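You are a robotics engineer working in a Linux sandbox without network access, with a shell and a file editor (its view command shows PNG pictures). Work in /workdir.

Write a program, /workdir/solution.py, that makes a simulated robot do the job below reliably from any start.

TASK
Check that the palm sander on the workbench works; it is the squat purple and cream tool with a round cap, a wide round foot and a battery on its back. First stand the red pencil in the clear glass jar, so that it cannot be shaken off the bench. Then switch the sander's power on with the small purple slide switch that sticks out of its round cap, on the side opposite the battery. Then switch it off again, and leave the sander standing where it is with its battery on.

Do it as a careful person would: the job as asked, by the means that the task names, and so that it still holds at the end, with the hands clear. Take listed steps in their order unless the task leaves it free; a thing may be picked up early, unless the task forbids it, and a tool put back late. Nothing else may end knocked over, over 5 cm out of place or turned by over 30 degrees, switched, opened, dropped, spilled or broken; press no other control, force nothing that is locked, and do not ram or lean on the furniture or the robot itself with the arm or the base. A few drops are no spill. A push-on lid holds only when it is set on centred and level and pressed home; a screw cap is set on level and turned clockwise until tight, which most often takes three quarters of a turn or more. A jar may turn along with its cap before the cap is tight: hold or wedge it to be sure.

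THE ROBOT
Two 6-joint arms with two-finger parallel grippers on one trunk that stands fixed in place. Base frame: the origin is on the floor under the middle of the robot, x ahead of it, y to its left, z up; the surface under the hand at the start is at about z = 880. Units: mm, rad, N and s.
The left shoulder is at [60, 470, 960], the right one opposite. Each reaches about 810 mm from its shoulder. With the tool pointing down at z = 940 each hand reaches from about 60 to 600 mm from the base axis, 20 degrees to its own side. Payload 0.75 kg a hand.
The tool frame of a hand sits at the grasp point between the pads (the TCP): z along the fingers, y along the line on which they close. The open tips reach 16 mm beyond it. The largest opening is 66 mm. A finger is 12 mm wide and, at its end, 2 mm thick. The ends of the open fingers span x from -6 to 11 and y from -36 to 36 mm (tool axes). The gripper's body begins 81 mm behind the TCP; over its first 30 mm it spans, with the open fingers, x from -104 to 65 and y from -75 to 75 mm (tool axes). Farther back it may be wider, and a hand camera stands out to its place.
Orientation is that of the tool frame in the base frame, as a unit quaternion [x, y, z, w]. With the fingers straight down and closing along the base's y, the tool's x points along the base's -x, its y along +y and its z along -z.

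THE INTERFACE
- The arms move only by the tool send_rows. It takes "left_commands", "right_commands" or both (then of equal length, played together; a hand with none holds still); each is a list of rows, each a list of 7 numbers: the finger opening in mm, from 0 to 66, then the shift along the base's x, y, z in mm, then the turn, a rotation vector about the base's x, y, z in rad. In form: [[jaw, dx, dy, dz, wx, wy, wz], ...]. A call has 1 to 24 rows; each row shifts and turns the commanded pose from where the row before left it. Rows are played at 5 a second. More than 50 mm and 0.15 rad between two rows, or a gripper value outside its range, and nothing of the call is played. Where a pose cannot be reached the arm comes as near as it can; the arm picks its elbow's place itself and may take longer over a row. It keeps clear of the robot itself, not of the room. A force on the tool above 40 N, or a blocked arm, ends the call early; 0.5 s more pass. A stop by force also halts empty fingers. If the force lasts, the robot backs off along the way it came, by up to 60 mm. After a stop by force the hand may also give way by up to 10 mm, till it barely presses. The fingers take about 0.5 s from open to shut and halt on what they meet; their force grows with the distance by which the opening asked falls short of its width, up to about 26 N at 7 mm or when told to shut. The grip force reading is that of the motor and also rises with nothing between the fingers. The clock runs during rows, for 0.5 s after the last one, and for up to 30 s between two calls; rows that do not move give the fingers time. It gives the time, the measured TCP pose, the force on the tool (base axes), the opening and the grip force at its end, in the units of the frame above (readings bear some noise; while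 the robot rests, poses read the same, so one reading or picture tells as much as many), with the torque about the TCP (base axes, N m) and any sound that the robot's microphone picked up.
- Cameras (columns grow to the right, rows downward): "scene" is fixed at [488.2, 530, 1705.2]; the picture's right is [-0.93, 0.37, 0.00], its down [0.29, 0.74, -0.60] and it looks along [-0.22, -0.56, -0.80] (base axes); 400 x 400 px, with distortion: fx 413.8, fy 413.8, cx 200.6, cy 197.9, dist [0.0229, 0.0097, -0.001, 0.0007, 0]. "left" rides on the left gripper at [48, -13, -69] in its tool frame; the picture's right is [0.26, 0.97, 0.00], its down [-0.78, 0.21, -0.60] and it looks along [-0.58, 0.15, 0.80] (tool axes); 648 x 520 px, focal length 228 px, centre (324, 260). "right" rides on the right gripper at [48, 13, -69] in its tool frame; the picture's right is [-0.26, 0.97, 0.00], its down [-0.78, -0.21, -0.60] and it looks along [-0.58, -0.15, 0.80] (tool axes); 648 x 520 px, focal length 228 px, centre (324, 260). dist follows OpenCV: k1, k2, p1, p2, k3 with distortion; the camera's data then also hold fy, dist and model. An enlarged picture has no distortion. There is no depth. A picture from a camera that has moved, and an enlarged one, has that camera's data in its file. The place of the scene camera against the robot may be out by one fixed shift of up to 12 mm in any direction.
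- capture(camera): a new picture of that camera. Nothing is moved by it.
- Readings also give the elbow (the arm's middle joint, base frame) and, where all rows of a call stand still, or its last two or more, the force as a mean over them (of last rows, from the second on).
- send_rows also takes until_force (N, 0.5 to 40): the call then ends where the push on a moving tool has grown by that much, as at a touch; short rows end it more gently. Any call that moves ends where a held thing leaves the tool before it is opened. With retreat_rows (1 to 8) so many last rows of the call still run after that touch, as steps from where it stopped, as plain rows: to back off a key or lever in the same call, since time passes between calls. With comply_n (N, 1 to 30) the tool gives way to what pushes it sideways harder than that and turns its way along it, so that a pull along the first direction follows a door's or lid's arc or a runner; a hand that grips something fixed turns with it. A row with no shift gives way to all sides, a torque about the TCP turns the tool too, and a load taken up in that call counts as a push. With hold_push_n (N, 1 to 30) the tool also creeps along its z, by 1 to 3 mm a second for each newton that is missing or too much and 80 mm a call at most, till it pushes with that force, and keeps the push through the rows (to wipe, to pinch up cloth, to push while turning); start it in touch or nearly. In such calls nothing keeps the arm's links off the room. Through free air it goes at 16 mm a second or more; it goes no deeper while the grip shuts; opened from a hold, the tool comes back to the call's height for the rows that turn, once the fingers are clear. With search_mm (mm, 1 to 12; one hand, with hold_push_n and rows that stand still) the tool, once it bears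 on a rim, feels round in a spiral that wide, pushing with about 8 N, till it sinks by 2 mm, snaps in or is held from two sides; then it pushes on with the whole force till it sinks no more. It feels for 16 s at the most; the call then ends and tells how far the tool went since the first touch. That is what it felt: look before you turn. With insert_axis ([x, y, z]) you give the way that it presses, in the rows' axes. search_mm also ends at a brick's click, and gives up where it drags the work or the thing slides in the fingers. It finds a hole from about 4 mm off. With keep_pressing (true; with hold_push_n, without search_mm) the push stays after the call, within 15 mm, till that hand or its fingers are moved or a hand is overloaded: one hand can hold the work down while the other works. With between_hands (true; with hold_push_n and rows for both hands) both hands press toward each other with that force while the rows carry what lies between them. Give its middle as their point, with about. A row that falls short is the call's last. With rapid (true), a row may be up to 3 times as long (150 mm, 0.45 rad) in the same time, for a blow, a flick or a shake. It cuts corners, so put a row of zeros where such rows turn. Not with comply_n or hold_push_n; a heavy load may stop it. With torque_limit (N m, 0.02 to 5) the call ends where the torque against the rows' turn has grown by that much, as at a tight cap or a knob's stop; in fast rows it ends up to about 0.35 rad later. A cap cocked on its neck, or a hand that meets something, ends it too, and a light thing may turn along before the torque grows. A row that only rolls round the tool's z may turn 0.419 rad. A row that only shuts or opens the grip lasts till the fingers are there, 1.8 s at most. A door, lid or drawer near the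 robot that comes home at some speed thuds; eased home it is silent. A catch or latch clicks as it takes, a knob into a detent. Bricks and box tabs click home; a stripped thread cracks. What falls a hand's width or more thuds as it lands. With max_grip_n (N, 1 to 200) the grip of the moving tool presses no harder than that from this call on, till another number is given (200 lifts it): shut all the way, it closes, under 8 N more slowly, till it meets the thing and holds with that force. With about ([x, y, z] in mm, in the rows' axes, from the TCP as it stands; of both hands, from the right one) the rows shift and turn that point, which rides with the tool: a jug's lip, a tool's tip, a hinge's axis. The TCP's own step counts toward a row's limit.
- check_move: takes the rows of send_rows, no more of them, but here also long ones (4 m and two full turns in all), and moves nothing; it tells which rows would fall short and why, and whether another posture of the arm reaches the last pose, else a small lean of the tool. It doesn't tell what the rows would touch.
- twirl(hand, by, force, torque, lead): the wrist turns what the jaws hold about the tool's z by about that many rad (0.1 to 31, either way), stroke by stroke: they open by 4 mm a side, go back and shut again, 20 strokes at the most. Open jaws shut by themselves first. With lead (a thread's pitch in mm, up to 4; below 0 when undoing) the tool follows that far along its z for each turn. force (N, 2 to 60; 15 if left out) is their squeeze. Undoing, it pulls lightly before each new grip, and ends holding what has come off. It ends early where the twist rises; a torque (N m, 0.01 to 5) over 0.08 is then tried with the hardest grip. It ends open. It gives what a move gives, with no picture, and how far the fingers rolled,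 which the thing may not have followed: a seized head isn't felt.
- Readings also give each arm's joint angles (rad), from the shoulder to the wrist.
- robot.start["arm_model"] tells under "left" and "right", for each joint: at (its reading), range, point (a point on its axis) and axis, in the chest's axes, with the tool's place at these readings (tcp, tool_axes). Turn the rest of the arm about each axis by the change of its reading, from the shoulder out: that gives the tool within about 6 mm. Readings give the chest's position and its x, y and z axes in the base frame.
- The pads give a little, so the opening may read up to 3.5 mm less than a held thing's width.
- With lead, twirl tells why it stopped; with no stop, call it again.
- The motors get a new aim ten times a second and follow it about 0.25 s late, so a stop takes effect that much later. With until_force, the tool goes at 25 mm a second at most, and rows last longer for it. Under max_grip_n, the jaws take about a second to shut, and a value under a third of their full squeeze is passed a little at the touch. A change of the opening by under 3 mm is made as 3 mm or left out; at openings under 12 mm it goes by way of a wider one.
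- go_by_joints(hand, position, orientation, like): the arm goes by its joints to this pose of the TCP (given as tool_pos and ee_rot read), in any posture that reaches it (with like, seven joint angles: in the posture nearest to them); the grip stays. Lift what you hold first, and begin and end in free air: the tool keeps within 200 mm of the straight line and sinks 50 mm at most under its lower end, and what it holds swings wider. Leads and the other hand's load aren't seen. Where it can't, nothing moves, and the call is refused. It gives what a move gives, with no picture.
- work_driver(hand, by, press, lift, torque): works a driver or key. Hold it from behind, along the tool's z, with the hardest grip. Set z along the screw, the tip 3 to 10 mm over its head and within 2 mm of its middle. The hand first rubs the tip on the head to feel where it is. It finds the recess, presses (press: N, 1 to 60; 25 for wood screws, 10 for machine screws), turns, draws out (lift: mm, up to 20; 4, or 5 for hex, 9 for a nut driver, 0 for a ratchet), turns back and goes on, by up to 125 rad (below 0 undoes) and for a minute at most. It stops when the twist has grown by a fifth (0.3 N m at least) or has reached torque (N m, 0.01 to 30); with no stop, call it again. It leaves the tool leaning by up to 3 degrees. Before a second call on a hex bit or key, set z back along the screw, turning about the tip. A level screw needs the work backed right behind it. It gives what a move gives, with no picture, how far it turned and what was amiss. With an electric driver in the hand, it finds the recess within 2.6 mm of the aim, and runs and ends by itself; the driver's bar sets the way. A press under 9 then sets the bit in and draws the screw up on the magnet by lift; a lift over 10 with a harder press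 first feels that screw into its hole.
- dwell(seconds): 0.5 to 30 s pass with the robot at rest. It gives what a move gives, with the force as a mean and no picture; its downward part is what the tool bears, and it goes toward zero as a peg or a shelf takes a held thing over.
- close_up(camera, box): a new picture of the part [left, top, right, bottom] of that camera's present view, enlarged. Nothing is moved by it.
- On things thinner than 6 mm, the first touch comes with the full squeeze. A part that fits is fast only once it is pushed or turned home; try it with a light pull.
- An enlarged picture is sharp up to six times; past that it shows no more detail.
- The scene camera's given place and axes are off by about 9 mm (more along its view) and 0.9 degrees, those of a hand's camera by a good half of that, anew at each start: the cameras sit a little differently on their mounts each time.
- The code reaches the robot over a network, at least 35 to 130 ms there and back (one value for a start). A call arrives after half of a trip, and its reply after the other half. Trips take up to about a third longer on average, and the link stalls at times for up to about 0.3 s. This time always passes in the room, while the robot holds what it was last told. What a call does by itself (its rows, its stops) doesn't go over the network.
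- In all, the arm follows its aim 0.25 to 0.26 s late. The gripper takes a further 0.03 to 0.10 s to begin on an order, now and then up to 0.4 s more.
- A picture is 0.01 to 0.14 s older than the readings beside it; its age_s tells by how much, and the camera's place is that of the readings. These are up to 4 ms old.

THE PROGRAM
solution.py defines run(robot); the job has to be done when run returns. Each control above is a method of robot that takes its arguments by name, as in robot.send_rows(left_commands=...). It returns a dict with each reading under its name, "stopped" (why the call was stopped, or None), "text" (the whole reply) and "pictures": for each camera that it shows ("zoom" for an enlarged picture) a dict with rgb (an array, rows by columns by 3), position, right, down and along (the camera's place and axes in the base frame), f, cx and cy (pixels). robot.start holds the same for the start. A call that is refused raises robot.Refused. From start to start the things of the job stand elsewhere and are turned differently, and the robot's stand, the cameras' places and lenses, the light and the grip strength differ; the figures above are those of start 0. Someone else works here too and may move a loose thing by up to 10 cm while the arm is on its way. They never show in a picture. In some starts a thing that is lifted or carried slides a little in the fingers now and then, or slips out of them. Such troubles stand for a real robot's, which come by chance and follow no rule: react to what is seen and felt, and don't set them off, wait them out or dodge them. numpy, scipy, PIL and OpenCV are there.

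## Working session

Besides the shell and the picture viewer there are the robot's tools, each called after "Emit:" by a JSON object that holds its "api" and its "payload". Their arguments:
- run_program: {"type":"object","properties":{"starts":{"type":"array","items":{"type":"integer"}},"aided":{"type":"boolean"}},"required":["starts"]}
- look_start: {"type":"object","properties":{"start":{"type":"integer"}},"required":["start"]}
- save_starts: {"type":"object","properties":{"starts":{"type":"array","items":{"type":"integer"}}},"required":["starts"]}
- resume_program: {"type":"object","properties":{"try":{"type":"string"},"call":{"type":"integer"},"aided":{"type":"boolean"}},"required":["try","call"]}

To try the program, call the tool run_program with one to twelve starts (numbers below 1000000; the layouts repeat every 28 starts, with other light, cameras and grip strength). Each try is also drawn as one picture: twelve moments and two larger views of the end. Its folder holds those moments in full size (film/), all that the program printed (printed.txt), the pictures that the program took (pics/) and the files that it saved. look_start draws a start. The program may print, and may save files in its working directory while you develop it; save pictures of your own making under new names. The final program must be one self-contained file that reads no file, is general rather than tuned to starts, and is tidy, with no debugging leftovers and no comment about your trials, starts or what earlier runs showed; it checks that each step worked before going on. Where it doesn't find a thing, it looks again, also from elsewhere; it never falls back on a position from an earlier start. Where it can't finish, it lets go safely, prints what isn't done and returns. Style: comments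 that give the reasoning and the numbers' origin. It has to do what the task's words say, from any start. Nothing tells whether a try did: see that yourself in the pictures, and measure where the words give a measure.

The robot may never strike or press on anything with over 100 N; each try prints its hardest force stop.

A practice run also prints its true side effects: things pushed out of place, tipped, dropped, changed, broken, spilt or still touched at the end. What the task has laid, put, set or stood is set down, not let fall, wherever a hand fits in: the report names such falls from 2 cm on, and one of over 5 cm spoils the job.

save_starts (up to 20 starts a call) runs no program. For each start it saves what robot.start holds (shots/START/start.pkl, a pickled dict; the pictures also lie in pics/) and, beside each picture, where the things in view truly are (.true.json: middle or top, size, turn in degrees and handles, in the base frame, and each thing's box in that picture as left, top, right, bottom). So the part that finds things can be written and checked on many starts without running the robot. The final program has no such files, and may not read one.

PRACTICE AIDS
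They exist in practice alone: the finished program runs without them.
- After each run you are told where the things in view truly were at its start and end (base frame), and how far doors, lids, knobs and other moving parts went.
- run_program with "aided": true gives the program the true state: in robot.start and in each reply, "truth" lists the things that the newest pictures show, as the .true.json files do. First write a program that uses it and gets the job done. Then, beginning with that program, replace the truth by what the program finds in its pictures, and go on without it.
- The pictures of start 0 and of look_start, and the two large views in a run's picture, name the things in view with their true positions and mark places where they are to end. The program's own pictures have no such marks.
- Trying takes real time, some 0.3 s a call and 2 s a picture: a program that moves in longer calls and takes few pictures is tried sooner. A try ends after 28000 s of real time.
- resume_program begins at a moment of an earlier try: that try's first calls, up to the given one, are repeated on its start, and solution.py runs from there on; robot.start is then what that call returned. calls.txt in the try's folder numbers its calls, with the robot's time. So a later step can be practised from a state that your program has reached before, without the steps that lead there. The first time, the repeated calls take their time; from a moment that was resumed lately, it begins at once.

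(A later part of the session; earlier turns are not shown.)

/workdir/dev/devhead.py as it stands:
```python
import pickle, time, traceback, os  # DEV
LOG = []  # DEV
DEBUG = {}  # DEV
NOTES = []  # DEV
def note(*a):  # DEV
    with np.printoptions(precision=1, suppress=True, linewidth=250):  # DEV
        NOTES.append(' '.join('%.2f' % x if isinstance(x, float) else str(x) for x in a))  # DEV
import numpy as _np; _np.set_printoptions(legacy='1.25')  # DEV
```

Emit:
{"api": "run_program", "payload": {"starts": [108,109], "aided": true}}

```text
start 108: the program ran to its end; ended at 192 s after 159 calls; force stops 0; side effects: none; picture: runs/012_start108/film.png
truly, at the start (base frame, mm): pencil middle [336.0, 247.0, 884.0], turned -124.0 degrees; glass brush jar middle [458.0, 86.0, 934.0], turned 59.0 degrees; sander switch middle [445.0, -125.0, 1002.0], slid to 0.0 (shut 0.0, open 9.0); four amp hour battery middle [450.0, -5.0, 972.0], turned -90.0 degrees; palm sander middle [452.0, -80.0, 951.0], turned -90.0 degrees; medium sanding disc middle [450.0, -80.0, 881.0], turned -90.0 degrees; third cleat screw middle [592.0, 134.0, 909.0], slid to 8.0 (shut 0.0, open 8.0); purple driver bit middle [605.0, -184.0, 909.0], turned to -0.0 degrees (shut 0.0, open 360.0); pine cleat middle [592.0, 160.0, 894.0], turned -90.0 degrees
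truly, at the end (base frame, mm): pencil middle [457.0, 68.0, 967.0], turned -93.0 degrees; glass brush jar middle [458.0, 86.0, 934.0], turned 59.0 degrees; sander switch middle [443.0, -126.0, 1002.0], slid to 0.0 (shut 0.0, open 9.0); sanding block middle [610.0, -507.0, 895.0], turned -6.0 degrees
truly, parts that move: sander switch slides from 0 (shut) to 9 (open) mm: 0 at the start, 0 to 9 on the way, 0 at the end; third cleat screw slides from 0 (shut) to 8 (open) mm: 8 at the start, 8 to 8 on the way, 8 at the end; purple driver bit turns from 0 (shut) to 360 (open) degrees: -0 at the start, -0 to -0 on the way, -0 at the end; fourth cleat screw slides from 0 (shut) to 8 (open) mm: 8 at the start, 8 to 8 on the way, 8 at the end; left workbench drawer slides from 0 (shut) to 380 (open) mm: 0 at the start, 0 to 0 on the way, 0 at the end; middle workbench drawer slides from 0 (shut) to 380 (open) mm: 0 at the start, 0 to 0 on the way, 0 at the end; first cleat screw slides from 0 (shut) to 8 (open) mm: 8 at the start, 8 to 8 on the way, 8 at the end; second cleat screw slides from 0 (shut) to 8 (open) mm: 8 at the start, 8 to 8 on the way, 8 at the end
t 191.6 []

start 109: the program ran to its end; ended at 230 s after 177 calls; force stops 0; side effects: none; picture: runs/012_start109/film.png
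truly, at the start (base frame, mm): pencil middle [332.0, 132.0, 884.0], turned 76.0 degrees; glass brush jar middle [424.0, 173.0, 934.0], turned 117.0 degrees; sander switch middle [396.0, -125.0, 1002.0], slid to 0.0 (shut 0.0, open 9.0); four amp hour battery middle [400.0, -5.0, 972.0], turned -90.0 degrees; palm sander middle [402.0, -80.0, 951.0], turned -90.0 degrees; medium sanding disc middle [400.0, -80.0, 881.0], turned -90.0 degrees; purple driver bit middle [555.0, -184.0, 909.0], turned to -0.0 degrees (shut 0.0, open 360.0); pine cleat middle [542.0, 160.0, 894.0], turned -90.0 degrees; purple driver trigger middle [611.0, -136.0, 911.0], slid to -0.0 (shut 0.0, open 8.0); purple driver direction switch middle [632.0, -149.0, 907.0], slid to -4.0 (shut -4.0, open 4.0); pencilled plywood panel middle [580.0, -350.0, 889.0], turned -92.0 degrees; impact driver middle [636.0, -126.0, 915.0], turned -90.0 degrees
truly, at the end (base frame, mm): pencil middle [440.0, 162.0, 967.0], turned -47.0 degrees; glass brush jar middle [424.0, 173.0, 934.0], turned 117.0 degrees; sander switch middle [395.0, -125.0, 1002.0], slid to 0.0 (shut 0.0, open 9.0); sanding block middle [560.0, -507.0, 895.0], turned -6.0 degrees; first cleat screw middle [542.0, 238.0, 909.0], slid to 8.0 (shut 0.0, open 8.0); pencilled plywood panel middle [580.0, -350.0, 889.0], turned -92.0 degrees; coarse sanding disc middle [580.0, 365.0, 881.0], turned -95.0 degrees; palm sander middle [402.0, -80.0, 951.0], turned -90.0 degrees; second cleat screw middle [542.0, 186.0, 909.0], slid to 8.0 (shut 0.0, open 8.0)
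truly, parts that move: sander switch slides from 0 (shut) to 9 (open) mm: 0 at the start, 0 to 9 on the way, 0 at the end; purple driver bit turns from 0 (shut) to 360 (open) degrees: -0 at the start, -0 to -0 on the way, -0 at the end; purple driver trigger slides from 0 (shut) to 8 (open) mm: -0 at the start, -0 to -0 on the way, -0 at the end; purple driver direction switch slides from -4 (shut) to 4 (open) mm: -4 at the start, -4 to -4 on the way, -4 at the end; third cleat screw slides from 0 (shut) to 8 (open) mm: 8 at the start, 8 to 8 on the way, 8 at the end; second cleat screw slides from 0 (shut) to 8 (open) mm: 8 at the start, 8 to 8 on the way, 8 at the end; fourth cleat screw slides from 0 (shut) to 8 (open) mm: 8 at the start, 8 to 8 on the way, 8 at the end; left workbench drawer slides from 0 (shut) to 380 (open) mm: 0 at the start, 0 to 0 on the way, 0 at the end
t 229.9 ['TROUBLE the pencil is no longer where it lay', 'TROUBLE the jar does not stay in its place', 'TROUBLE the jar does not stay in its place']
```

```bash
cd /workdir; ls; ls dev runs | head -80; wc -l dev/m*.py dev/devhead.py; cat runs/012_start109/notes.txt; echo ------; cat runs/012_start108/notes.txt
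```

```text
dev
pics
runs
shots
solution.py
start0
summ.py
dev:
a1.py
a2.py
a3.py
a4.py
base.py
build.py
devhead.py
e1.py
e2.py
e3.py
e4.py
e5.py
e6.py
e_common.py
fit_batt.py
fit_finger.py
fit_sander.py
inhand.py
kin.py
lay.py
m1_geom.py
m2_arm.py
m3_see.py
m4_plan.py
m5_job.py
mk.sh
mk4.py
mont.py
old
sander_fit.pkl
showlog.py
t_col.py
t_col2.py
t_ik.py
t_jar0.py
t_plan.py
t_plan2.py
t_see.py
vis0.py

runs:
002_start1
004_start2
005_start2
006_start12
007_start2
008_start2
009_start1
009_start2
010_start100
010_start101
010_start102
010_start103
010_start104
010_start105
010_start106
010_start107
011_start108
011_start109
012_start108
012_start109
  160 dev/m1_geom.py
  230 dev/m2_arm.py
  314 dev/m3_see.py
  271 dev/m4_plan.py
  407 dev/m5_job.py
    5 dev/mk4.py
   13 dev/mont.py
    8 dev/devhead.py
 1408 total
travel right [ 280.  -423.1 1180. ] rise 0
      settle right [0.8 0.9 0.5] 0.34
travel left [ 292.7  160.  1207.3] rise 0
      settle left [ 0.3 -2.4 -1.4] 2.50
      settle left [-0.2  0.9 -0.6] 0.34
  look 0 survey left t 12.00 [ 292.5  160.9 1206.7] open 66.10
survey [396.8 -85.8 880. ] [430.1 166.8 880. ] [337.4 134.4 884. ] {'guess': [0.79, 0.4], 'share': 0.85, 'jar': [(0.76, 0.86, 4), (0.27, 0.24, 3), (0.23, 0.1, 3), (0.22, 0.13, 4)], 'pencil': (134, array([ True,  True]))}
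travel left [ 301.8  380.  1022.8] rise 0
      settle left [-6.9  4.1 -3.2] 2.12
      settle left [-0.3 -1.4 -0.3] 0.58
  look 1 calib left t 22.60 [ 301.6  378.3 1022.8] open 49.90
  look 2 calib left t 24.10 [ 302.1  378.1 1022. ] open 24.90
  fingers (0.7, array([ 0.3, -0.5,  2.2]), array([-0.6,  0.1, -0.5]))
travel left [ 301.8  460.  1022.8] rise 0
      settle left [-0.4  1.1  0.9] 0.20
  look 3 calib left t 27.80 [ 301.2  461.1 1023.5] open 49.90
  look 4 calib left t 29.30 [ 301.1  461.2 1023.5] open 24.90
  fingers (1.0, array([ 0.7, -0.7,  1.7]), array([-0.2,  0.1,  0.1]))
pick 135 -5.00
travel left [ 323.6   85.3 1046.2] rise 0
      settle left [ -1.9  -4.  -10.5] 1.78
      settle left [-1.4 -1.1 -2.8] 0.76
  look 5 hover left t 35.30 [ 322.2   84.2 1043.4] open 29.90
   pencil [12.1 15.9  0.   6.  17.8  0. ] {'fingers': (1.0, array([ 0.7, -0.7,  1.7]), array([-0.2,  0.1,  0.1])), 'pencil': (86, array([False,  True]))}
      settle left [-0.5  2.6  1. ] 0.21
      settle left [-0.9  0.7  2.5] 0.61
      settle left [ 0.1 -1.1  0.7] 0.22
  look 6 hover left t 39.10 [330.9 101.6 966.9] open 29.90
   pencil [-1.8 -2.5  0.  -3.6 -1.9  0. ] {'pencil': (93, array([False,  True]))}
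      settle left [-1.   2.1  0.5] 0.29
      settle left [ 0.2 -1.7 -1. ] 0.31
  look 7 hover left t 41.60 [327.7  99.  917.2] open 29.90
   pencil None {}
TROUBLE the pencil is no longer where it lay
travel right [ 280.  -423.1 1180. ] rise 0
      settle right [ 0.3 -0.1  0.8] 0.54
travel left [ 292.7  160.  1207.3] rise 90
      settle left [ 1.2 -3.4  4.5] 0.92
      settle left [ 0.6 -1.3 -2.1] 0.58
  look 8 survey left t 50.60 [ 293.3  158.7 1205.2] open 66.10
survey [396.3 -86.2 880. ] [428.8 166.6 880. ] [294.7 195.6 884. ] {'guess': [0.79, 0.43], 'share': 0.88, 'jar': [(0.78, 0.82, 4), (0.27, 0.3, 7), (0.23, 0.1, 1), (0.21, 0.14, 2)], 'pencil': (135, array([ True,  True]))}
pick 135 25.00
travel left [ 310.5  250.2 1043.6] rise 0
      settle left [-3.1  4.4  2.3] 2.59
      settle left [-0.4  1.3 -1.1] 0.16
  look 9 hover left t 62.70 [ 310.1  251.5 1042.5] open 29.90
   pencil [-9.3 16.8  0.  -1.  14.2  0. ] {'pencil': (131, array([ True,  True]))}
      settle left [0.4 0.5 1. ] 0.24
  look 10 hover left t 64.60 [308.5 265.3 964.6] open 29.90
   pencil [-6.4 -3.2  0.  -2.8 -4.5  0. ] {'pencil': (130, array([ True,  True]))}
      settle left [-4.8  1.6 -0.6] 0.43
      settle left [ 2.1  0.5 -0.2] 0.64
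      settle left [-0.6 -0.3 -0.6] 0.38
  look 11 hover left t 68.10 [304.1 260.2 915. ] open 29.90
   pencil [-3.1 -4.7  0.  -1.5 -5.3  0. ] {'pencil': (109, array([ True, False]))}
pressed [ 0.6 -0.7  3.2]
  look 12 hover left t 71.50 [303.5 254.6 896.8] open 29.90
   pencil [-0.1 -0.8  0.   0.2 -0.9  0. ] {'pencil': (101, array([False,  True]))}
   aside 0.40
travel left [ 431.3  175.9 1175.8] rise 150
      settle left [ 4.6  1.3 -7.4] 2.17
      settle left [0.4 0.7 0.8] 0.24
travel right [ 428.8  -15.3 1161. ] rise 0
      settle right [ 0.8 -0.5 -6.6] 1.37
      settle right [ 2.1  1.4 -7.4] 0.68
      settle right [ 0.6  0.3 -0.1] 0.44
  look 13 watch right t 96.30 [ 429.4  -15.  1160.9] open 66.10
   jar {'jar': [(0.77, 0.82, 1), (0.55, 0.83, 15), (0.52, 0.82, 13), (0.34, 0.83, 26), (0.34, 0.83, 27), (0.33, 0.99, 15)]}
   moved [-60.3  88.9  -0. ] [20.2  1.1  0. ]
TROUBLE the jar does not stay in its place
travel left [ 368.5  265.  1175.8] rise 0
      settle left [-3.4  3.2  3. ] 0.96
      settle left [ 0.4 -0.5 -0.3] 0.31
travel right [ 404.2   52.9 1131.8] rise 0
      settle right [-1.1 -3.9  6.6] 0.81
      settle right [-0.9  0.4 -0.9] 0.41
  look 14 watch right t 105.10 [ 403.3   53.3 1130.9] open 66.10
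   jar {'jar': [(0.8, 0.87, 4), (0.6, 0.87, 7), (0.54, 0.87, 13), (0.4, 0.87, 17), (0.4, 0.26, 79), (0.39, 0.22, 2)]}
   moved [ 52.9 -78.2   0. ] [2.4 1.2 0. ]
TROUBLE the jar does not stay in its place
travel left [ 423.9  186.5 1175.8] rise 0
      settle left [ 0.9 -2.1 -0.7] 0.70
travel right [ 421.4   -4.7 1161. ] rise 0
      settle right [ 1.7  2.  -5.9] 0.86
      settle right [-0.3  1.1  0.4] 0.26
  look 15 watch right t 112.30 [ 421.1   -3.6 1161.4] open 66.10
   jar {'jar': [(0.8, 0.87, 1), (0.6, 0.87, 13), (0.56, 0.87, 12), (0.39, 0.87, 24), (0.37, 0.87, 26), (0.37, 0.27, 15)]}
   moved [ 2.8 -1.2  0. ] [2.6 1.  0. ]
travel right [ 263.9   86.3 1161. ] rise 0
      settle right [-2.8  0.5 10. ] 2.06
      settle right [-0.4 -0.5  1. ] 0.38
  look 16 watch right t 118.20 [ 263.5   85.8 1162. ] open 66.10
   jar {'jar': [(0.69, 0.88, 1), (0.57, 0.88, 12), (0.49, 0.9, 14), (0.4, 0.88, 24), (0.37, 0.9, 27), (0.36, 0.27, 5)]}
   moved [ 6.7 -5.9  0. ] [0.7 2.5 0. ]
   fit len 131.15 slant 31.34 swerve -1.36 error [-0.3  6.9  3.4] miss 0.38 end [ -7.4  -9.  160.6] [True, True]
stage 0 [ -7.4  -9.  160.6] [-0.1 -0.1 -1. ]
      settle left [0.9 0.1 1.8] 0.41
      settle left [-0.6 -1.2 -0.4] 0.38
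  look 17 watch right t 118.20 [ 263.5   85.8 1162. ] open 66.10
   jar {'jar': [(0.68, 0.88, 1), (0.57, 0.88, 12), (0.48, 0.88, 13), (0.4, 0.88, 23), (0.37, 0.31, 18), (0.34, 0.18, 1)]}
   moved [ 6.5 -6.1  0. ] [0.7 2.5 0. ]
travel right [ 421.4   -4.7 1161. ] rise 0
      settle right [ 3.8 -2.1 -8.6] 1.66
      settle right [-0.6  1.   0.8] 0.50
  look 18 watch right t 128.90 [ 420.8   -3.7 1161.8] open 66.10
   jar {'jar': [(0.8, 0.87, 1), (0.6, 0.87, 13), (0.55, 0.87, 12), (0.38, 0.87, 24), (0.38, 0.24, 6), (0.38, 0.87, 26)]}
   moved [ 2.7 -1.4  0. ] [2.5 1.1 0. ]
   fit len 132.27 slant 30.33 swerve -1.76 error [1.  3.8 2.2] miss 0.63 end [-1.1  2.8 73. ] [True, True]
stage 1 [-1.1  2.8 73. ] [-0.  0. -1.]
  look 19 watch right t 128.90 [ 420.8   -3.7 1161.8] open 66.10
   jar {'jar': [(0.78, 0.88, 0), (0.58, 0.88, 13), (0.52, 0.88, 13), (0.37, 0.88, 24), (0.36, 0.24, 6), (0.36, 0.11, 2)]}
   moved [ 3.  -1.4  0. ] [2.6 1.  0. ]
travel right [ 263.9   86.3 1161. ] rise 0
      settle right [-4.9  0.1 11.2] 2.52
      settle right [-0.4 -1.9 -0.6] 0.18
  look 20 watch right t 139.00 [ 263.5   84.4 1160.4] open 66.10
   jar {'jar': [(0.69, 0.86, 1), (0.55, 0.86, 13), (0.5, 0.86, 14), (0.39, 0.86, 24), (0.37, 0.09, 4), (0.34, 0.0, 0)]}
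   moved [ 6.5 -6.1  0. ] [0.6 2.4 0. ]
   fit len 133.84 slant 29.60 swerve -1.73 error [2.3 4.8 0.6] miss 0.78 end [ 1.6  5.5 11.8] [True, True]
stage 2 [ 1.6  5.5 11.8] [-0.  0. -1.]
travel left [ 280.   422.9 1180. ] rise 0
      settle left [0.9 1.6 2.9] 2.92
      settle left [-0.3 -0.6  0.1] 0.47
  look 21 watch right t 139.00 [ 263.5   84.4 1160.4] open 66.10
   jar {'jar': [(0.59, 0.81, 0), (0.5, 0.81, 12), (0.44, 0.82, 13), (0.38, 0.31, 14), (0.37, 0.81, 23), (0.36, 0.4, 5)]}
   moved [ 6.4 -6.3  0. ] [0.7 2.5 0. ]
travel right [ 421.4   -4.7 1161. ] rise 0
      settle right [ 4.2  0.8 -3.2] 1.61
      settle right [ 0.3  0.8 -1.5] 0.76
  look 22 watch right t 156.70 [ 421.7   -3.9 1159.5] open 66.10
   jar {'jar': [(0.74, 0.79, 1), (0.56, 0.79, 14), (0.55, 0.79, 12), (0.43, 0.79, 27), (0.37, 0.79, 23), (0.36, 0.24, 7)]}
   moved [ 2.9 -1.5  0. ] [2.7 1.  0. ]
   fit len 136.05 slant 22.02 swerve -14.46 error [ 24.  -18.9  -7.7] miss 0.42 end [-0.4  6.3  6.7] [True, True]
travel right [ 301.3 -300.  1022.8] rise 0
      settle right [-1.9 -4.9  6.7] 2.84
      settle right [-0.1  0.5 -0.3] 0.11
  look 23 calib right t 164.10 [ 301.4 -299.4 1022.8] open 49.90
  look 24 calib right t 165.60 [ 301.9 -298.9 1022.7] open 24.90
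  fingers (1.0, array([-1.2, -2. ,  4.1]), array([ 0.1, -0.3, -0.3]))
travel right [ 391.3 -232.5 1161.6] rise 0
      settle right [ 3.4  2.8 -4.2] 1.96
      settle right [0.7 0.8 0.6] 0.33
  look 25 sander far right t 171.30 [ 392.  -231.7 1162.2] open 66.10
   sander (array([399.6, -97.2, 865.4]), array([ -2.5,  -2.3, -89.5])) {'fingers': (1.0, array([-1.2, -2. ,  4.1]), array([ 0.1, -0.3, -0.3])), 'guess': [0.67, 0.39], 'share': 0.86}
travel right [ 401.  -160.5 1074.4] rise 0
      settle right [ 0.1 -0.4  1.2] 0.34
  look 26 sander right t 174.20 [ 401.1 -160.9 1075.6] open 66.10
   sander (array([402.8, -92.3, 872.4]), array([ -1.7,  -2.6, -89.3]), 'tip', array([ 74.8,  -0.5, 183.7])) {'share': 0.79}
lamp False {'glow': 0.0}
      settle right [-2.2 -2.8 -0.2] 0.53
      settle right [-1.6 -0.   0.5] 0.17
      settle right [ 1.1  0.4 -0.3] 0.54
      settle right [-0.3 -1.2 -4. ] 0.74
      settle right [2.  0.2 1. ] 0.22
  look 27 sander right t 180.60 [ 399.4 -142.7 1027.3] open 29.90
   sander (array([402.6, -89.9, 873.5]), array([ -1.5,  -2.8, -89.6]), 'tip', array([ 57.5,  -1.4, 135. ])) {'share': 0.81}
      settle right [-2.1 -1.6  0.8] 0.08
      settle right [-0.9 -0.6  0.7] 0.09
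      settle right [0.3 0.4 0.3] 0.09
  look 28 sander right t 184.40 [ 396.8 -136.2 1012.5] open 29.90
   sander (array([402. , -88.8, 874.1]), array([ -1.6,  -2.8, -89.4]), 'tip', array([ 51.4,  -3.8, 119.9])) {'share': 0.79}
      settle right [ 0.1 -1.8 -0. ] 0.10
      settle right [0.  1.6 0.3] 0.11
      settle right [0.9 0.8 0.4] 0.21
      settle right [ 0.5 -0.4 -1.2] 0.25
      settle right [ 0.3  0.  -2.6] 0.14
  look 29 sander right t 189.80 [ 396.6 -133.3 1003.1] open 29.90
   sander (array([401.7, -88.4, 873.8]), array([ -1.6,  -2.8, -89.3]), 'tip', array([ 48.5,  -3.9, 110.9])) {'share': 0.78}
pinch 15.40
   slide 0.10 [] [0.1]
   slide 0.30 [] [0.3]
   slide 3.20 [] [3.2]
   slide 8.14 ['heard: click'] [8.4]
      settle right [  0.5  -0.1 -18.2] 0.14
      settle right [-0.3 -0.9 -0.4] 0.30
      settle right [-1.9 -0.8  1.9] 0.17
  look 30 sander right t 201.60 [ 393.7 -160.4 1073.8] open 66.10
   sander (array([403.5, -92.6, 872.8]), array([ -1.6,  -2.7, -89.4]), 'tip', array([ 74.8,  -8. , 181.5])) {'share': 0.77}
lamp True {'glow': 11.053518471777883}
  look 31 sander right t 201.60 [ 393.7 -160.4 1073.8] open 66.10
   sander (array([403.5, -92.6, 872.7]), array([ -1.7,  -2.8, -89.4]), 'tip', array([ 75. ,  -8.1, 181.6])) {'share': 0.78}
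lamp True {'glow': 11.507446207549298}
      settle right [-0.1  1.3 -0.2] 0.36
      settle right [ 0.7 -0.3  0.4] 0.10
  look 32 sander right t 205.20 [ 407.5 -143.1 1027.1] open 31.00
   sander (array([402. , -90.1, 873.6]), array([ -1.6,  -2.8, -89.8]), 'tip', array([ 57.8,   7.4, 134.6])) {'share': 0.83}
      settle right [ 0.3  1.4 -0.2] 0.29
      settle right [-1.5 -1.5 -1.1] 0.75
      settle right [ 1.3  0.4 -0.2] 0.33
      settle right [-0.   0.1 -0.2] 0.12
  look 33 sander right t 209.90 [ 404.8 -136.6 1012.3] open 31.00
   sander (array([402. , -89.2, 873.9]), array([ -1.6,  -2.8, -89.6]), 'tip', array([ 51.6,   4.3, 119.7])) {'share': 0.81}
      settle right [0.3 0.8 0.7] 0.14
  look 34 sander right t 211.60 [ 405.5 -132.7 1006.4] open 31.00
   sander (array([401.7, -88.8, 874.1]), array([ -1.6,  -2.8, -89.6]), 'tip', array([ 47.8,   5.3, 113.9])) {'share': 0.82}
pinch 15.40
   slide 0.20 [] [9.0]
   slide 1.02 [] [8.7]
   slide 4.01 [] [5.7]
   slide 8.90 ['heard: click'] [0.3]
      settle right [-0.5 -1.5 -3.6] 0.48
      settle right [-0.9  0.5 -0.6] 0.23
  look 35 sander right t 222.20 [ 403.2 -159.4 1071.6] open 66.10
   sander (array([403.5, -92.1, 872.8]), array([ -1.6,  -2.7, -89.6]), 'tip', array([ 74.2,   1.7, 179.3])) {'share': 0.78}
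lamp False {'glow': 0.0}
travel left [ 280.   422.9 1180. ] rise 0
      settle left [-0.6  0.3 -0.2] 0.26
travel right [ 280.  -423.1 1180. ] rise 0
      settle right [-7.8 -3.8  3.9] 2.29
      settle right [-0.3  2.1 -0.2] 0.20------
travel right [ 280.  -422.9 1180. ] rise 0
      settle right [-0.9 -3.8  4.4] 0.88
      settle right [ 0.2  1.1 -0.5] 0.36
travel left [ 292.7  160.  1207.3] rise 0
      settle left [ 0.5 -2.1 -2.4] 2.56
      settle left [-0.4  1.  -0.3] 0.28
  look 0 survey left t 13.50 [ 292.3  161.  1207. ] open 65.90
survey [462.7 -76.7 880. ] [465.8  90.3 880. ] [336.6 244.9 884. ] {'guess': [0.7, 0.32], 'share': 0.7, 'jar': [(0.81, 0.86, 7), (0.29, 0.29, 55), (0.25, 0.16, 6), (0.24, 0.17, 3)], 'pencil': (135, array([ True,  True]))}
travel left [ 367.8  460.  1022.8] rise 0
      settle left [-4.7  3.  -0.9] 1.98
      settle left [-0.7  0.5  0. ] 0.46
  look 1 calib left t 24.00 [ 367.5  460.6 1023.3] open 49.90
  look 2 calib left t 25.40 [ 368.3  460.8 1023.3] open 25.00
  fingers (0.76, array([-2.6, -0.2,  3.7]), array([-0.5, -0.1, -1.7]))
travel left [ 367.8  220.  1022.8] rise 0
      settle left [-2.7 -2.1 -3.6] 0.58
      settle left [ 0.8 -0.1 -1.3] 0.56
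  look 3 calib left t 30.90 [ 368.8  219.8 1022. ] open 49.90
  look 4 calib left t 32.30 [ 368.9  219.8 1022.4] open 25.00
  fingers (0.92, array([-2.4, -0.2,  2.8]), array([ 0.4, -0. , -0.5]))
pick 135 25.00
travel left [ 306.   197.  1043.6] rise 0
      settle left [-1.6 -1.9  3.5] 1.39
      settle left [-0.4 -0.6 -2.1] 0.72
  look 5 hover left t 38.90 [ 305.6  196.4 1041.5] open 30.00
   pencil [ 8.2 10.4  0.   4.4 12.9  0. ] {'fingers': (0.92, array([-2.4, -0.2,  2.8]), array([ 0.4, -0. , -0.5])), 'pencil': (142, array([ True,  True]))}
      settle left [0.1 2.5 2.8] 0.75
      settle left [-0.6 -0.3 -1.2] 0.13
  look 6 hover left t 41.70 [310.4 209.2 962.4] open 30.00
   pencil [ 2.5 -4.2  0.   0.9 -3.2  0. ] {'pencil': (144, array([ True,  True]))}
      settle left [-1.2  0.4  0.1] 0.31
  look 7 hover left t 43.30 [311.  206.5 915.7] open 30.00
   pencil [-2.2 -7.2  0.  -3.  -6.6  0. ] {'pencil': (126, array([False,  True]))}
      settle left [ 0.4 -0.9 -0.1] 0.25
  look 8 hover left t 44.40 [309.7 198.5 915.5] open 30.00
   pencil [-0.2 -0.1  0.   0.  -0.2  0. ] {'pencil': (118, array([False,  True]))}
pressed [-1.3  1.8  5.5]
  look 9 hover left t 47.60 [308.  201.1 899.1] open 30.40
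   pencil [ 0.9 -1.2  0.   0.2 -0.8  0. ] {'pencil': (107, array([False,  True]))}
   aside 2.89
travel left [ 280.2  423.1 1180. ] rise 150
      settle left [3.5 2.3 0.9] 0.97
      settle left [ 0.6  0.6 -0.7] 0.43
travel left [ 465.8   99.9 1175.8] rise 0
      settle left [ -0.5  -4.4 -17.4] 3.99
      settle left [-0.8 -0.8 -0.6] 0.24
travel right [ 347.8   -8.7 1186.2] rise 0
      settle right [-8.2  7.7 -7.8] 1.37
      settle right [ 0.6  1.3 -4.2] 0.64
      settle right [ 0.4  1.2 -2.7] 0.35
  look 10 watch right t 75.70 [ 348.2   -7.5 1183.5] open 65.90
   jar {'jar': [(0.89, 0.99, 7), (0.8, 0.99, 3), (0.56, 0.99, 18), (0.53, 0.2, 6), (0.49, 0.99, 11), (0.47, 0.56, 22)]}
   moved [-7.9 -5.4  0. ] [-0.  -0.2  0. ]
travel right [ 243.   122.4 1118.2] rise 0
      settle right [-1.3 -3.3  6.3] 1.21
      settle right [-0.7 -0.3 -0.5] 0.16
  look 11 watch right t 79.90 [ 242.3  122.1 1117.7] open 65.90
   jar {'jar': [(0.44, 0.52, 3), (0.42, 0.46, 20), (0.35, 0.34, 28), (0.34, 0.38, 3), (0.33, 0.11, 5), (0.33, 0.11, 1)]}
travel right [ 187.7  120.6 1141.3] rise 0
      settle right [-1.4  1.  -0.4] 0.43
  look 12 watch right t 82.30 [ 186.3  121.6 1140.9] open 65.90
   jar {'jar': [(0.5, 0.54, 2), (0.39, 0.44, 26), (0.38, 0.34, 7), (0.35, 0.56, 28), (0.34, 0.12, 3), (0.34, 0.4, 24)]}
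travel right [ 263.2   54.6 1131.8] rise 0
      settle right [ 0.5  2.1 -4.4] 0.65
      settle right [-0.7  0.5 -0. ] 0.34
  look 13 watch right t 86.00 [ 262.5   55.1 1131.8] open 65.90
   jar {'jar': [(0.44, 0.24, 2), (0.43, 0.57, 2), (0.41, 0.57, 16), (0.35, 0.33, 16), (0.34, 0.23, 25), (0.34, 0.08, 8)]}
travel right [ 209.8   45.2 1157.4] rise 0
      settle right [-0.7 -0.2 -0. ] 0.09
  look 14 watch right t 88.20 [ 209.1   45.  1157.4] open 65.90
   jar {'jar': [(0.46, 0.54, 1), (0.41, 0.59, 14), (0.34, 0.34, 17), (0.33, 0.52, 15), (0.32, 0.18, 5), (0.32, 0.21, 5)]}
travel right [ 229.7   66.1 1201.2] rise 0
      settle right [ 0.7 -1.   3.9] 0.61
      settle right [-0.7  1.3 -2.5] 0.41
  look 15 watch right t 92.70 [ 229.    67.4 1198.7] open 65.90
   jar {'jar': [(0.87, 0.87, 4), (0.73, 0.87, 9), (0.59, 0.87, 19), (0.47, 0.87, 20), (0.45, 0.39, 36), (0.37, 0.39, 12)]}
   moved [-9.2 -4.7  0. ] [-0.2  0.   0. ]
   fit len 132.92 slant 24.67 swerve -0.28 error [9.9 5.9 2.1] miss 1.56 end [  8.5   5.3 156.6] [True, True]
stage 0 [  8.5   5.3 156.6] [-0.  0. -1.]
      settle left [-0.8 -0.3 -0.6] 0.31
  look 16 watch right t 92.70 [ 229.    67.4 1198.7] open 65.90
   jar {'jar': [(0.85, 0.84, 4), (0.72, 0.84, 10), (0.57, 0.84, 19), (0.48, 0.84, 21), (0.36, 0.88, 69), (0.35, 0.0, 0)]}
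   moved [-9.5 -4.7  0. ] [-0.2  0.1  0. ]
travel right [ 347.8   -8.7 1186.2] rise 0
      settle right [ 2.  -1.5  0.8] 0.56
  look 17 watch right t 99.30 [ 349.8  -10.2 1187. ] open 65.90
   jar {'jar': [(0.8, 0.97, 8), (0.78, 0.97, 2), (0.51, 0.97, 10), (0.5, 0.97, 18), (0.46, 0.61, 11), (0.42, 0.27, 6)]}
   moved [-8.1 -5.8  0. ] [-0.  -0.2  0. ]
   fit len 134.45 slant 23.66 swerve -0.35 error [10.1  4.4  0.5] miss 0.59 end [-0.3  3.4 84.2] [True, True]
stage 1 [-0.3  3.4 84.2] [ 0.  0. -1.]
  look 18 watch right t 99.30 [ 349.8  -10.2 1187. ] open 65.90
   jar {'jar': [(0.8, 0.92, 6), (0.74, 0.92, 4), (0.52, 0.92, 18), (0.49, 0.92, 11), (0.43, 0.54, 11), (0.42, 0.26, 10)]}
   moved [-8.3 -5.6  0. ] [-0.1 -0.1  0. ]
travel right [ 229.7   66.1 1201.2] rise 0
      settle right [-2.9 -3.1  2.8] 0.70
      settle right [-0.3 -0.4  0.8] 0.36
  look 19 watch right t 107.40 [ 229.4   65.7 1202. ] open 65.90
   jar {'jar': [(0.82, 0.88, 4), (0.69, 0.88, 9), (0.53, 0.88, 19), (0.47, 0.88, 21), (0.37, 0.17, 3), (0.35, 0.28, 4)]}
   moved [-9.  -4.3  0. ] [-0.1  0.   0. ]
   fit len 136.15 slant 22.73 swerve -0.21 error [10.8  5.7 -1.2] miss 0.22 end [0.8 6.2 5.5] [True, True]
stage 2 [0.8 6.2 5.5] [-0.  0. -1.]
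travel left [ 280.2  423.1 1180. ] rise 0
      settle left [-1.2 -0.2  4. ] 2.79
      settle left [ 1.1 -0.8  0.5] 0.43
  look 20 watch right t 107.40 [ 229.4   65.7 1202. ] open 65.90
   jar {'jar': [(0.81, 0.82, 7), (0.69, 0.82, 7), (0.56, 0.82, 22), (0.49, 0.82, 18), (0.42, 0.72, 49), (0.4, 0.81, 50)]}
   moved [-8.7 -5.7  0. ] [-0.3 -0.4  0. ]
travel right [ 347.8   -8.7 1186.2] rise 0
      settle right [ 3.5  2.6 -4.4] 0.76
      settle right [ 0.6 -0.2 -0.5] 0.32
  look 21 watch right t 123.00 [ 348.4   -8.9 1185.7] open 65.90
   jar {'jar': [(0.84, 0.88, 8), (0.74, 0.88, 3), (0.61, 0.88, 19), (0.52, 0.19, 2), (0.49, 0.62, 16), (0.45, 0.88, 10)]}
   moved [-7.8 -5.7  0. ] [-0.  -0.4  0. ]
   fit len 133.18 slant 5.50 swerve -0.73 error [  8.3 -32.   -6. ] miss 0.42 end [-3.   7.8 10.4] [True, True]
travel right [ 367.8 -260.  1022.8] rise 0
      settle right [-1.6 -4.3  5. ] 1.09
      settle right [-0.5 -0.8  1.3] 0.26
  look 22 calib right t 129.10 [ 367.5 -260.6 1024.3] open 49.90
  look 23 calib right t 130.60 [ 367.7 -259.7 1024.5] open 25.00
  fingers (0.98, array([-2.3, -0.8,  0.1]), array([-1.1,  0. , -0.5]))
travel right [ 467.  -223.  1161.6] rise 0
      settle right [ 3.8  1.4 -5.5] 2.38
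      settle right [ 0.8  0.6 -3. ] 0.84
  look 24 sander far right t 136.60 [ 467.8 -222.4 1158.6] open 65.90
   sander (array([449.3, -83.1, 878.4]), array([ -0.7,  -0.4, -91.1])) {'fingers': (0.98, array([-2.3, -0.8,  0.1]), array([-1.1,  0. , -0.5])), 'guess': [0.8, 0.36], 'share': 0.83}
travel right [ 448.7 -160.  1074.4] rise 0
      settle right [-2.4 -3.9  4.4] 1.38
      settle right [-0.4  0.6  0.2] 0.13
  look 25 sander right t 140.50 [ 448.3 -159.4 1074.6] open 65.90
   sander (array([449.9, -81.5, 879.6]), array([ -0.2,  -0.5, -90.4]), 'tip', array([ 76.7,  -0.3, 178.3])) {'share': 0.77}
lamp False {'glow': 0.0}
      settle right [-2.1  0.7 -0.6] 0.40
      settle right [ 0.1 -1.2 -0.3] 0.40
      settle right [0.2 0.1 0.3] 0.15
  look 26 sander right t 144.50 [ 444.7 -138.  1031.7] open 30.00
   sander (array([449.9, -81.1, 879.3]), array([ -0.3,  -0.6, -91. ]), 'tip', array([ 55.8,  -3.7, 135.8])) {'share': 0.81}
      settle right [ 0.   0.  -0.1] 0.28
  look 27 sander right t 146.00 [ 444.1 -133.  1016. ] open 30.00
   sander (array([449.4, -81. , 879.5]), array([ -0.4,  -0.7, -90.9]), 'tip', array([ 51. ,  -3.9, 119.8])) {'share': 0.81}
      settle right [-0.8 -0.6  0.4] 0.30
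  look 28 sander right t 147.10 [ 443.  -130.8 1009.9] open 30.00
   sander (array([449.5, -81. , 879.6]), array([ -0.4,  -0.7, -91. ]), 'tip', array([ 48.8,  -5.2, 113.6])) {'share': 0.8}
pinch 15.20
   slide 0.00 [] [0.5]
   slide 0.68 [] [0.8]
   slide 5.81 [] [6.5]
   slide 8.41 ['heard: click'] [9.0]
      settle right [  2.4   2.2 -14.7] 0.24
      settle right [-2.2 -1.  -2. ] 0.57
      settle right [ 1.2 -0.7 -0.3] 0.23
  look 29 sander right t 159.30 [ 444.2 -159.9 1074.7] open 65.90
   sander (array([449.4, -82.2, 879.5]), array([ -0.2,  -0.6, -91.4]), 'tip', array([ 77. ,  -2.4, 178.4])) {'share': 0.76}
lamp True {'glow': 5.7868979773268965}
  look 30 sander right t 159.30 [ 444.2 -159.9 1074.7] open 65.90
   sander (array([449.4, -82.2, 879.6]), array([ -0.2,  -0.6, -91.4]), 'tip', array([ 77.1,  -2.4, 178.3])) {'share': 0.76}
lamp True {'glow': 7.66913734416874}
      settle right [-2.7 -0.2  3.7] 0.91
      settle right [ 0.2 -0.1  0. ] 0.31
  look 31 sander right t 162.80 [ 452.1 -138.8 1031.5] open 30.00
   sander (array([448.6, -81.4, 879.5]), array([ -0.3,  -0.6, -92.2]), 'tip', array([ 56.1,   6.3, 135.3])) {'share': 0.81}
      settle right [0.8 0.9 0.4] 0.19
      settle right [ 0.1  0.7 -0.7] 0.14
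  look 32 sander right t 165.40 [ 450.6 -132.8 1015.7] open 30.00
   sander (array([448.5, -81.4, 879.7]), array([ -0.4,  -0.7, -92. ]), 'tip', array([ 50.2,   4.3, 119.3])) {'share': 0.84}
      settle right [ 0.  -1.3  0.9] 0.14
      settle right [-1.   0.6 -0.4] 0.22
      settle right [ 1.2 -0.4 -0.4] 0.20
      settle right [ 0.2 -0.7 -1.9] 0.27
      settle right [-0.1  0.  -1.6] 0.24
  look 33 sander right t 170.80 [ 450.9 -130.8 1008.1] open 30.00
   sander (array([448.3, -81.4, 879.5]), array([ -0.4,  -0.7, -92. ]), 'tip', array([ 48.2,   4.7, 111.9])) {'share': 0.81}
pinch 15.20
   slide 0.83 [] [8.6]
   slide 1.70 [] [7.6]
   slide 6.32 [] [2.9]
   slide 9.42 ['heard: click'] [0.0]
      settle right [ -0.4  -1.4 -12.6] 0.59
      settle right [-1.5 -0.2 -0.2] 0.40
      settle right [-1.7 -1.1 -3.9] 0.51
      settle right [-0.5 -0.7  0.2] 0.18
  look 34 sander right t 184.30 [ 449.  -160.6 1075. ] open 65.90
   sander (array([448.8, -82.6, 879.8]), array([ -0.2,  -0.6, -92. ]), 'tip', array([ 77. ,   3.8, 178.5])) {'share': 0.75}
lamp False {'glow': 0.0}
travel left [ 280.2  423.1 1180. ] rise 0
      settle left [ 0.8  0.4 -0.6] 0.28
travel right [ 280.  -422.9 1180. ] rise 0
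      settle right [-4.6 -5.2  6.9] 2.94
      settle right [ 1.4  0.5 -0.6] 0.49
```

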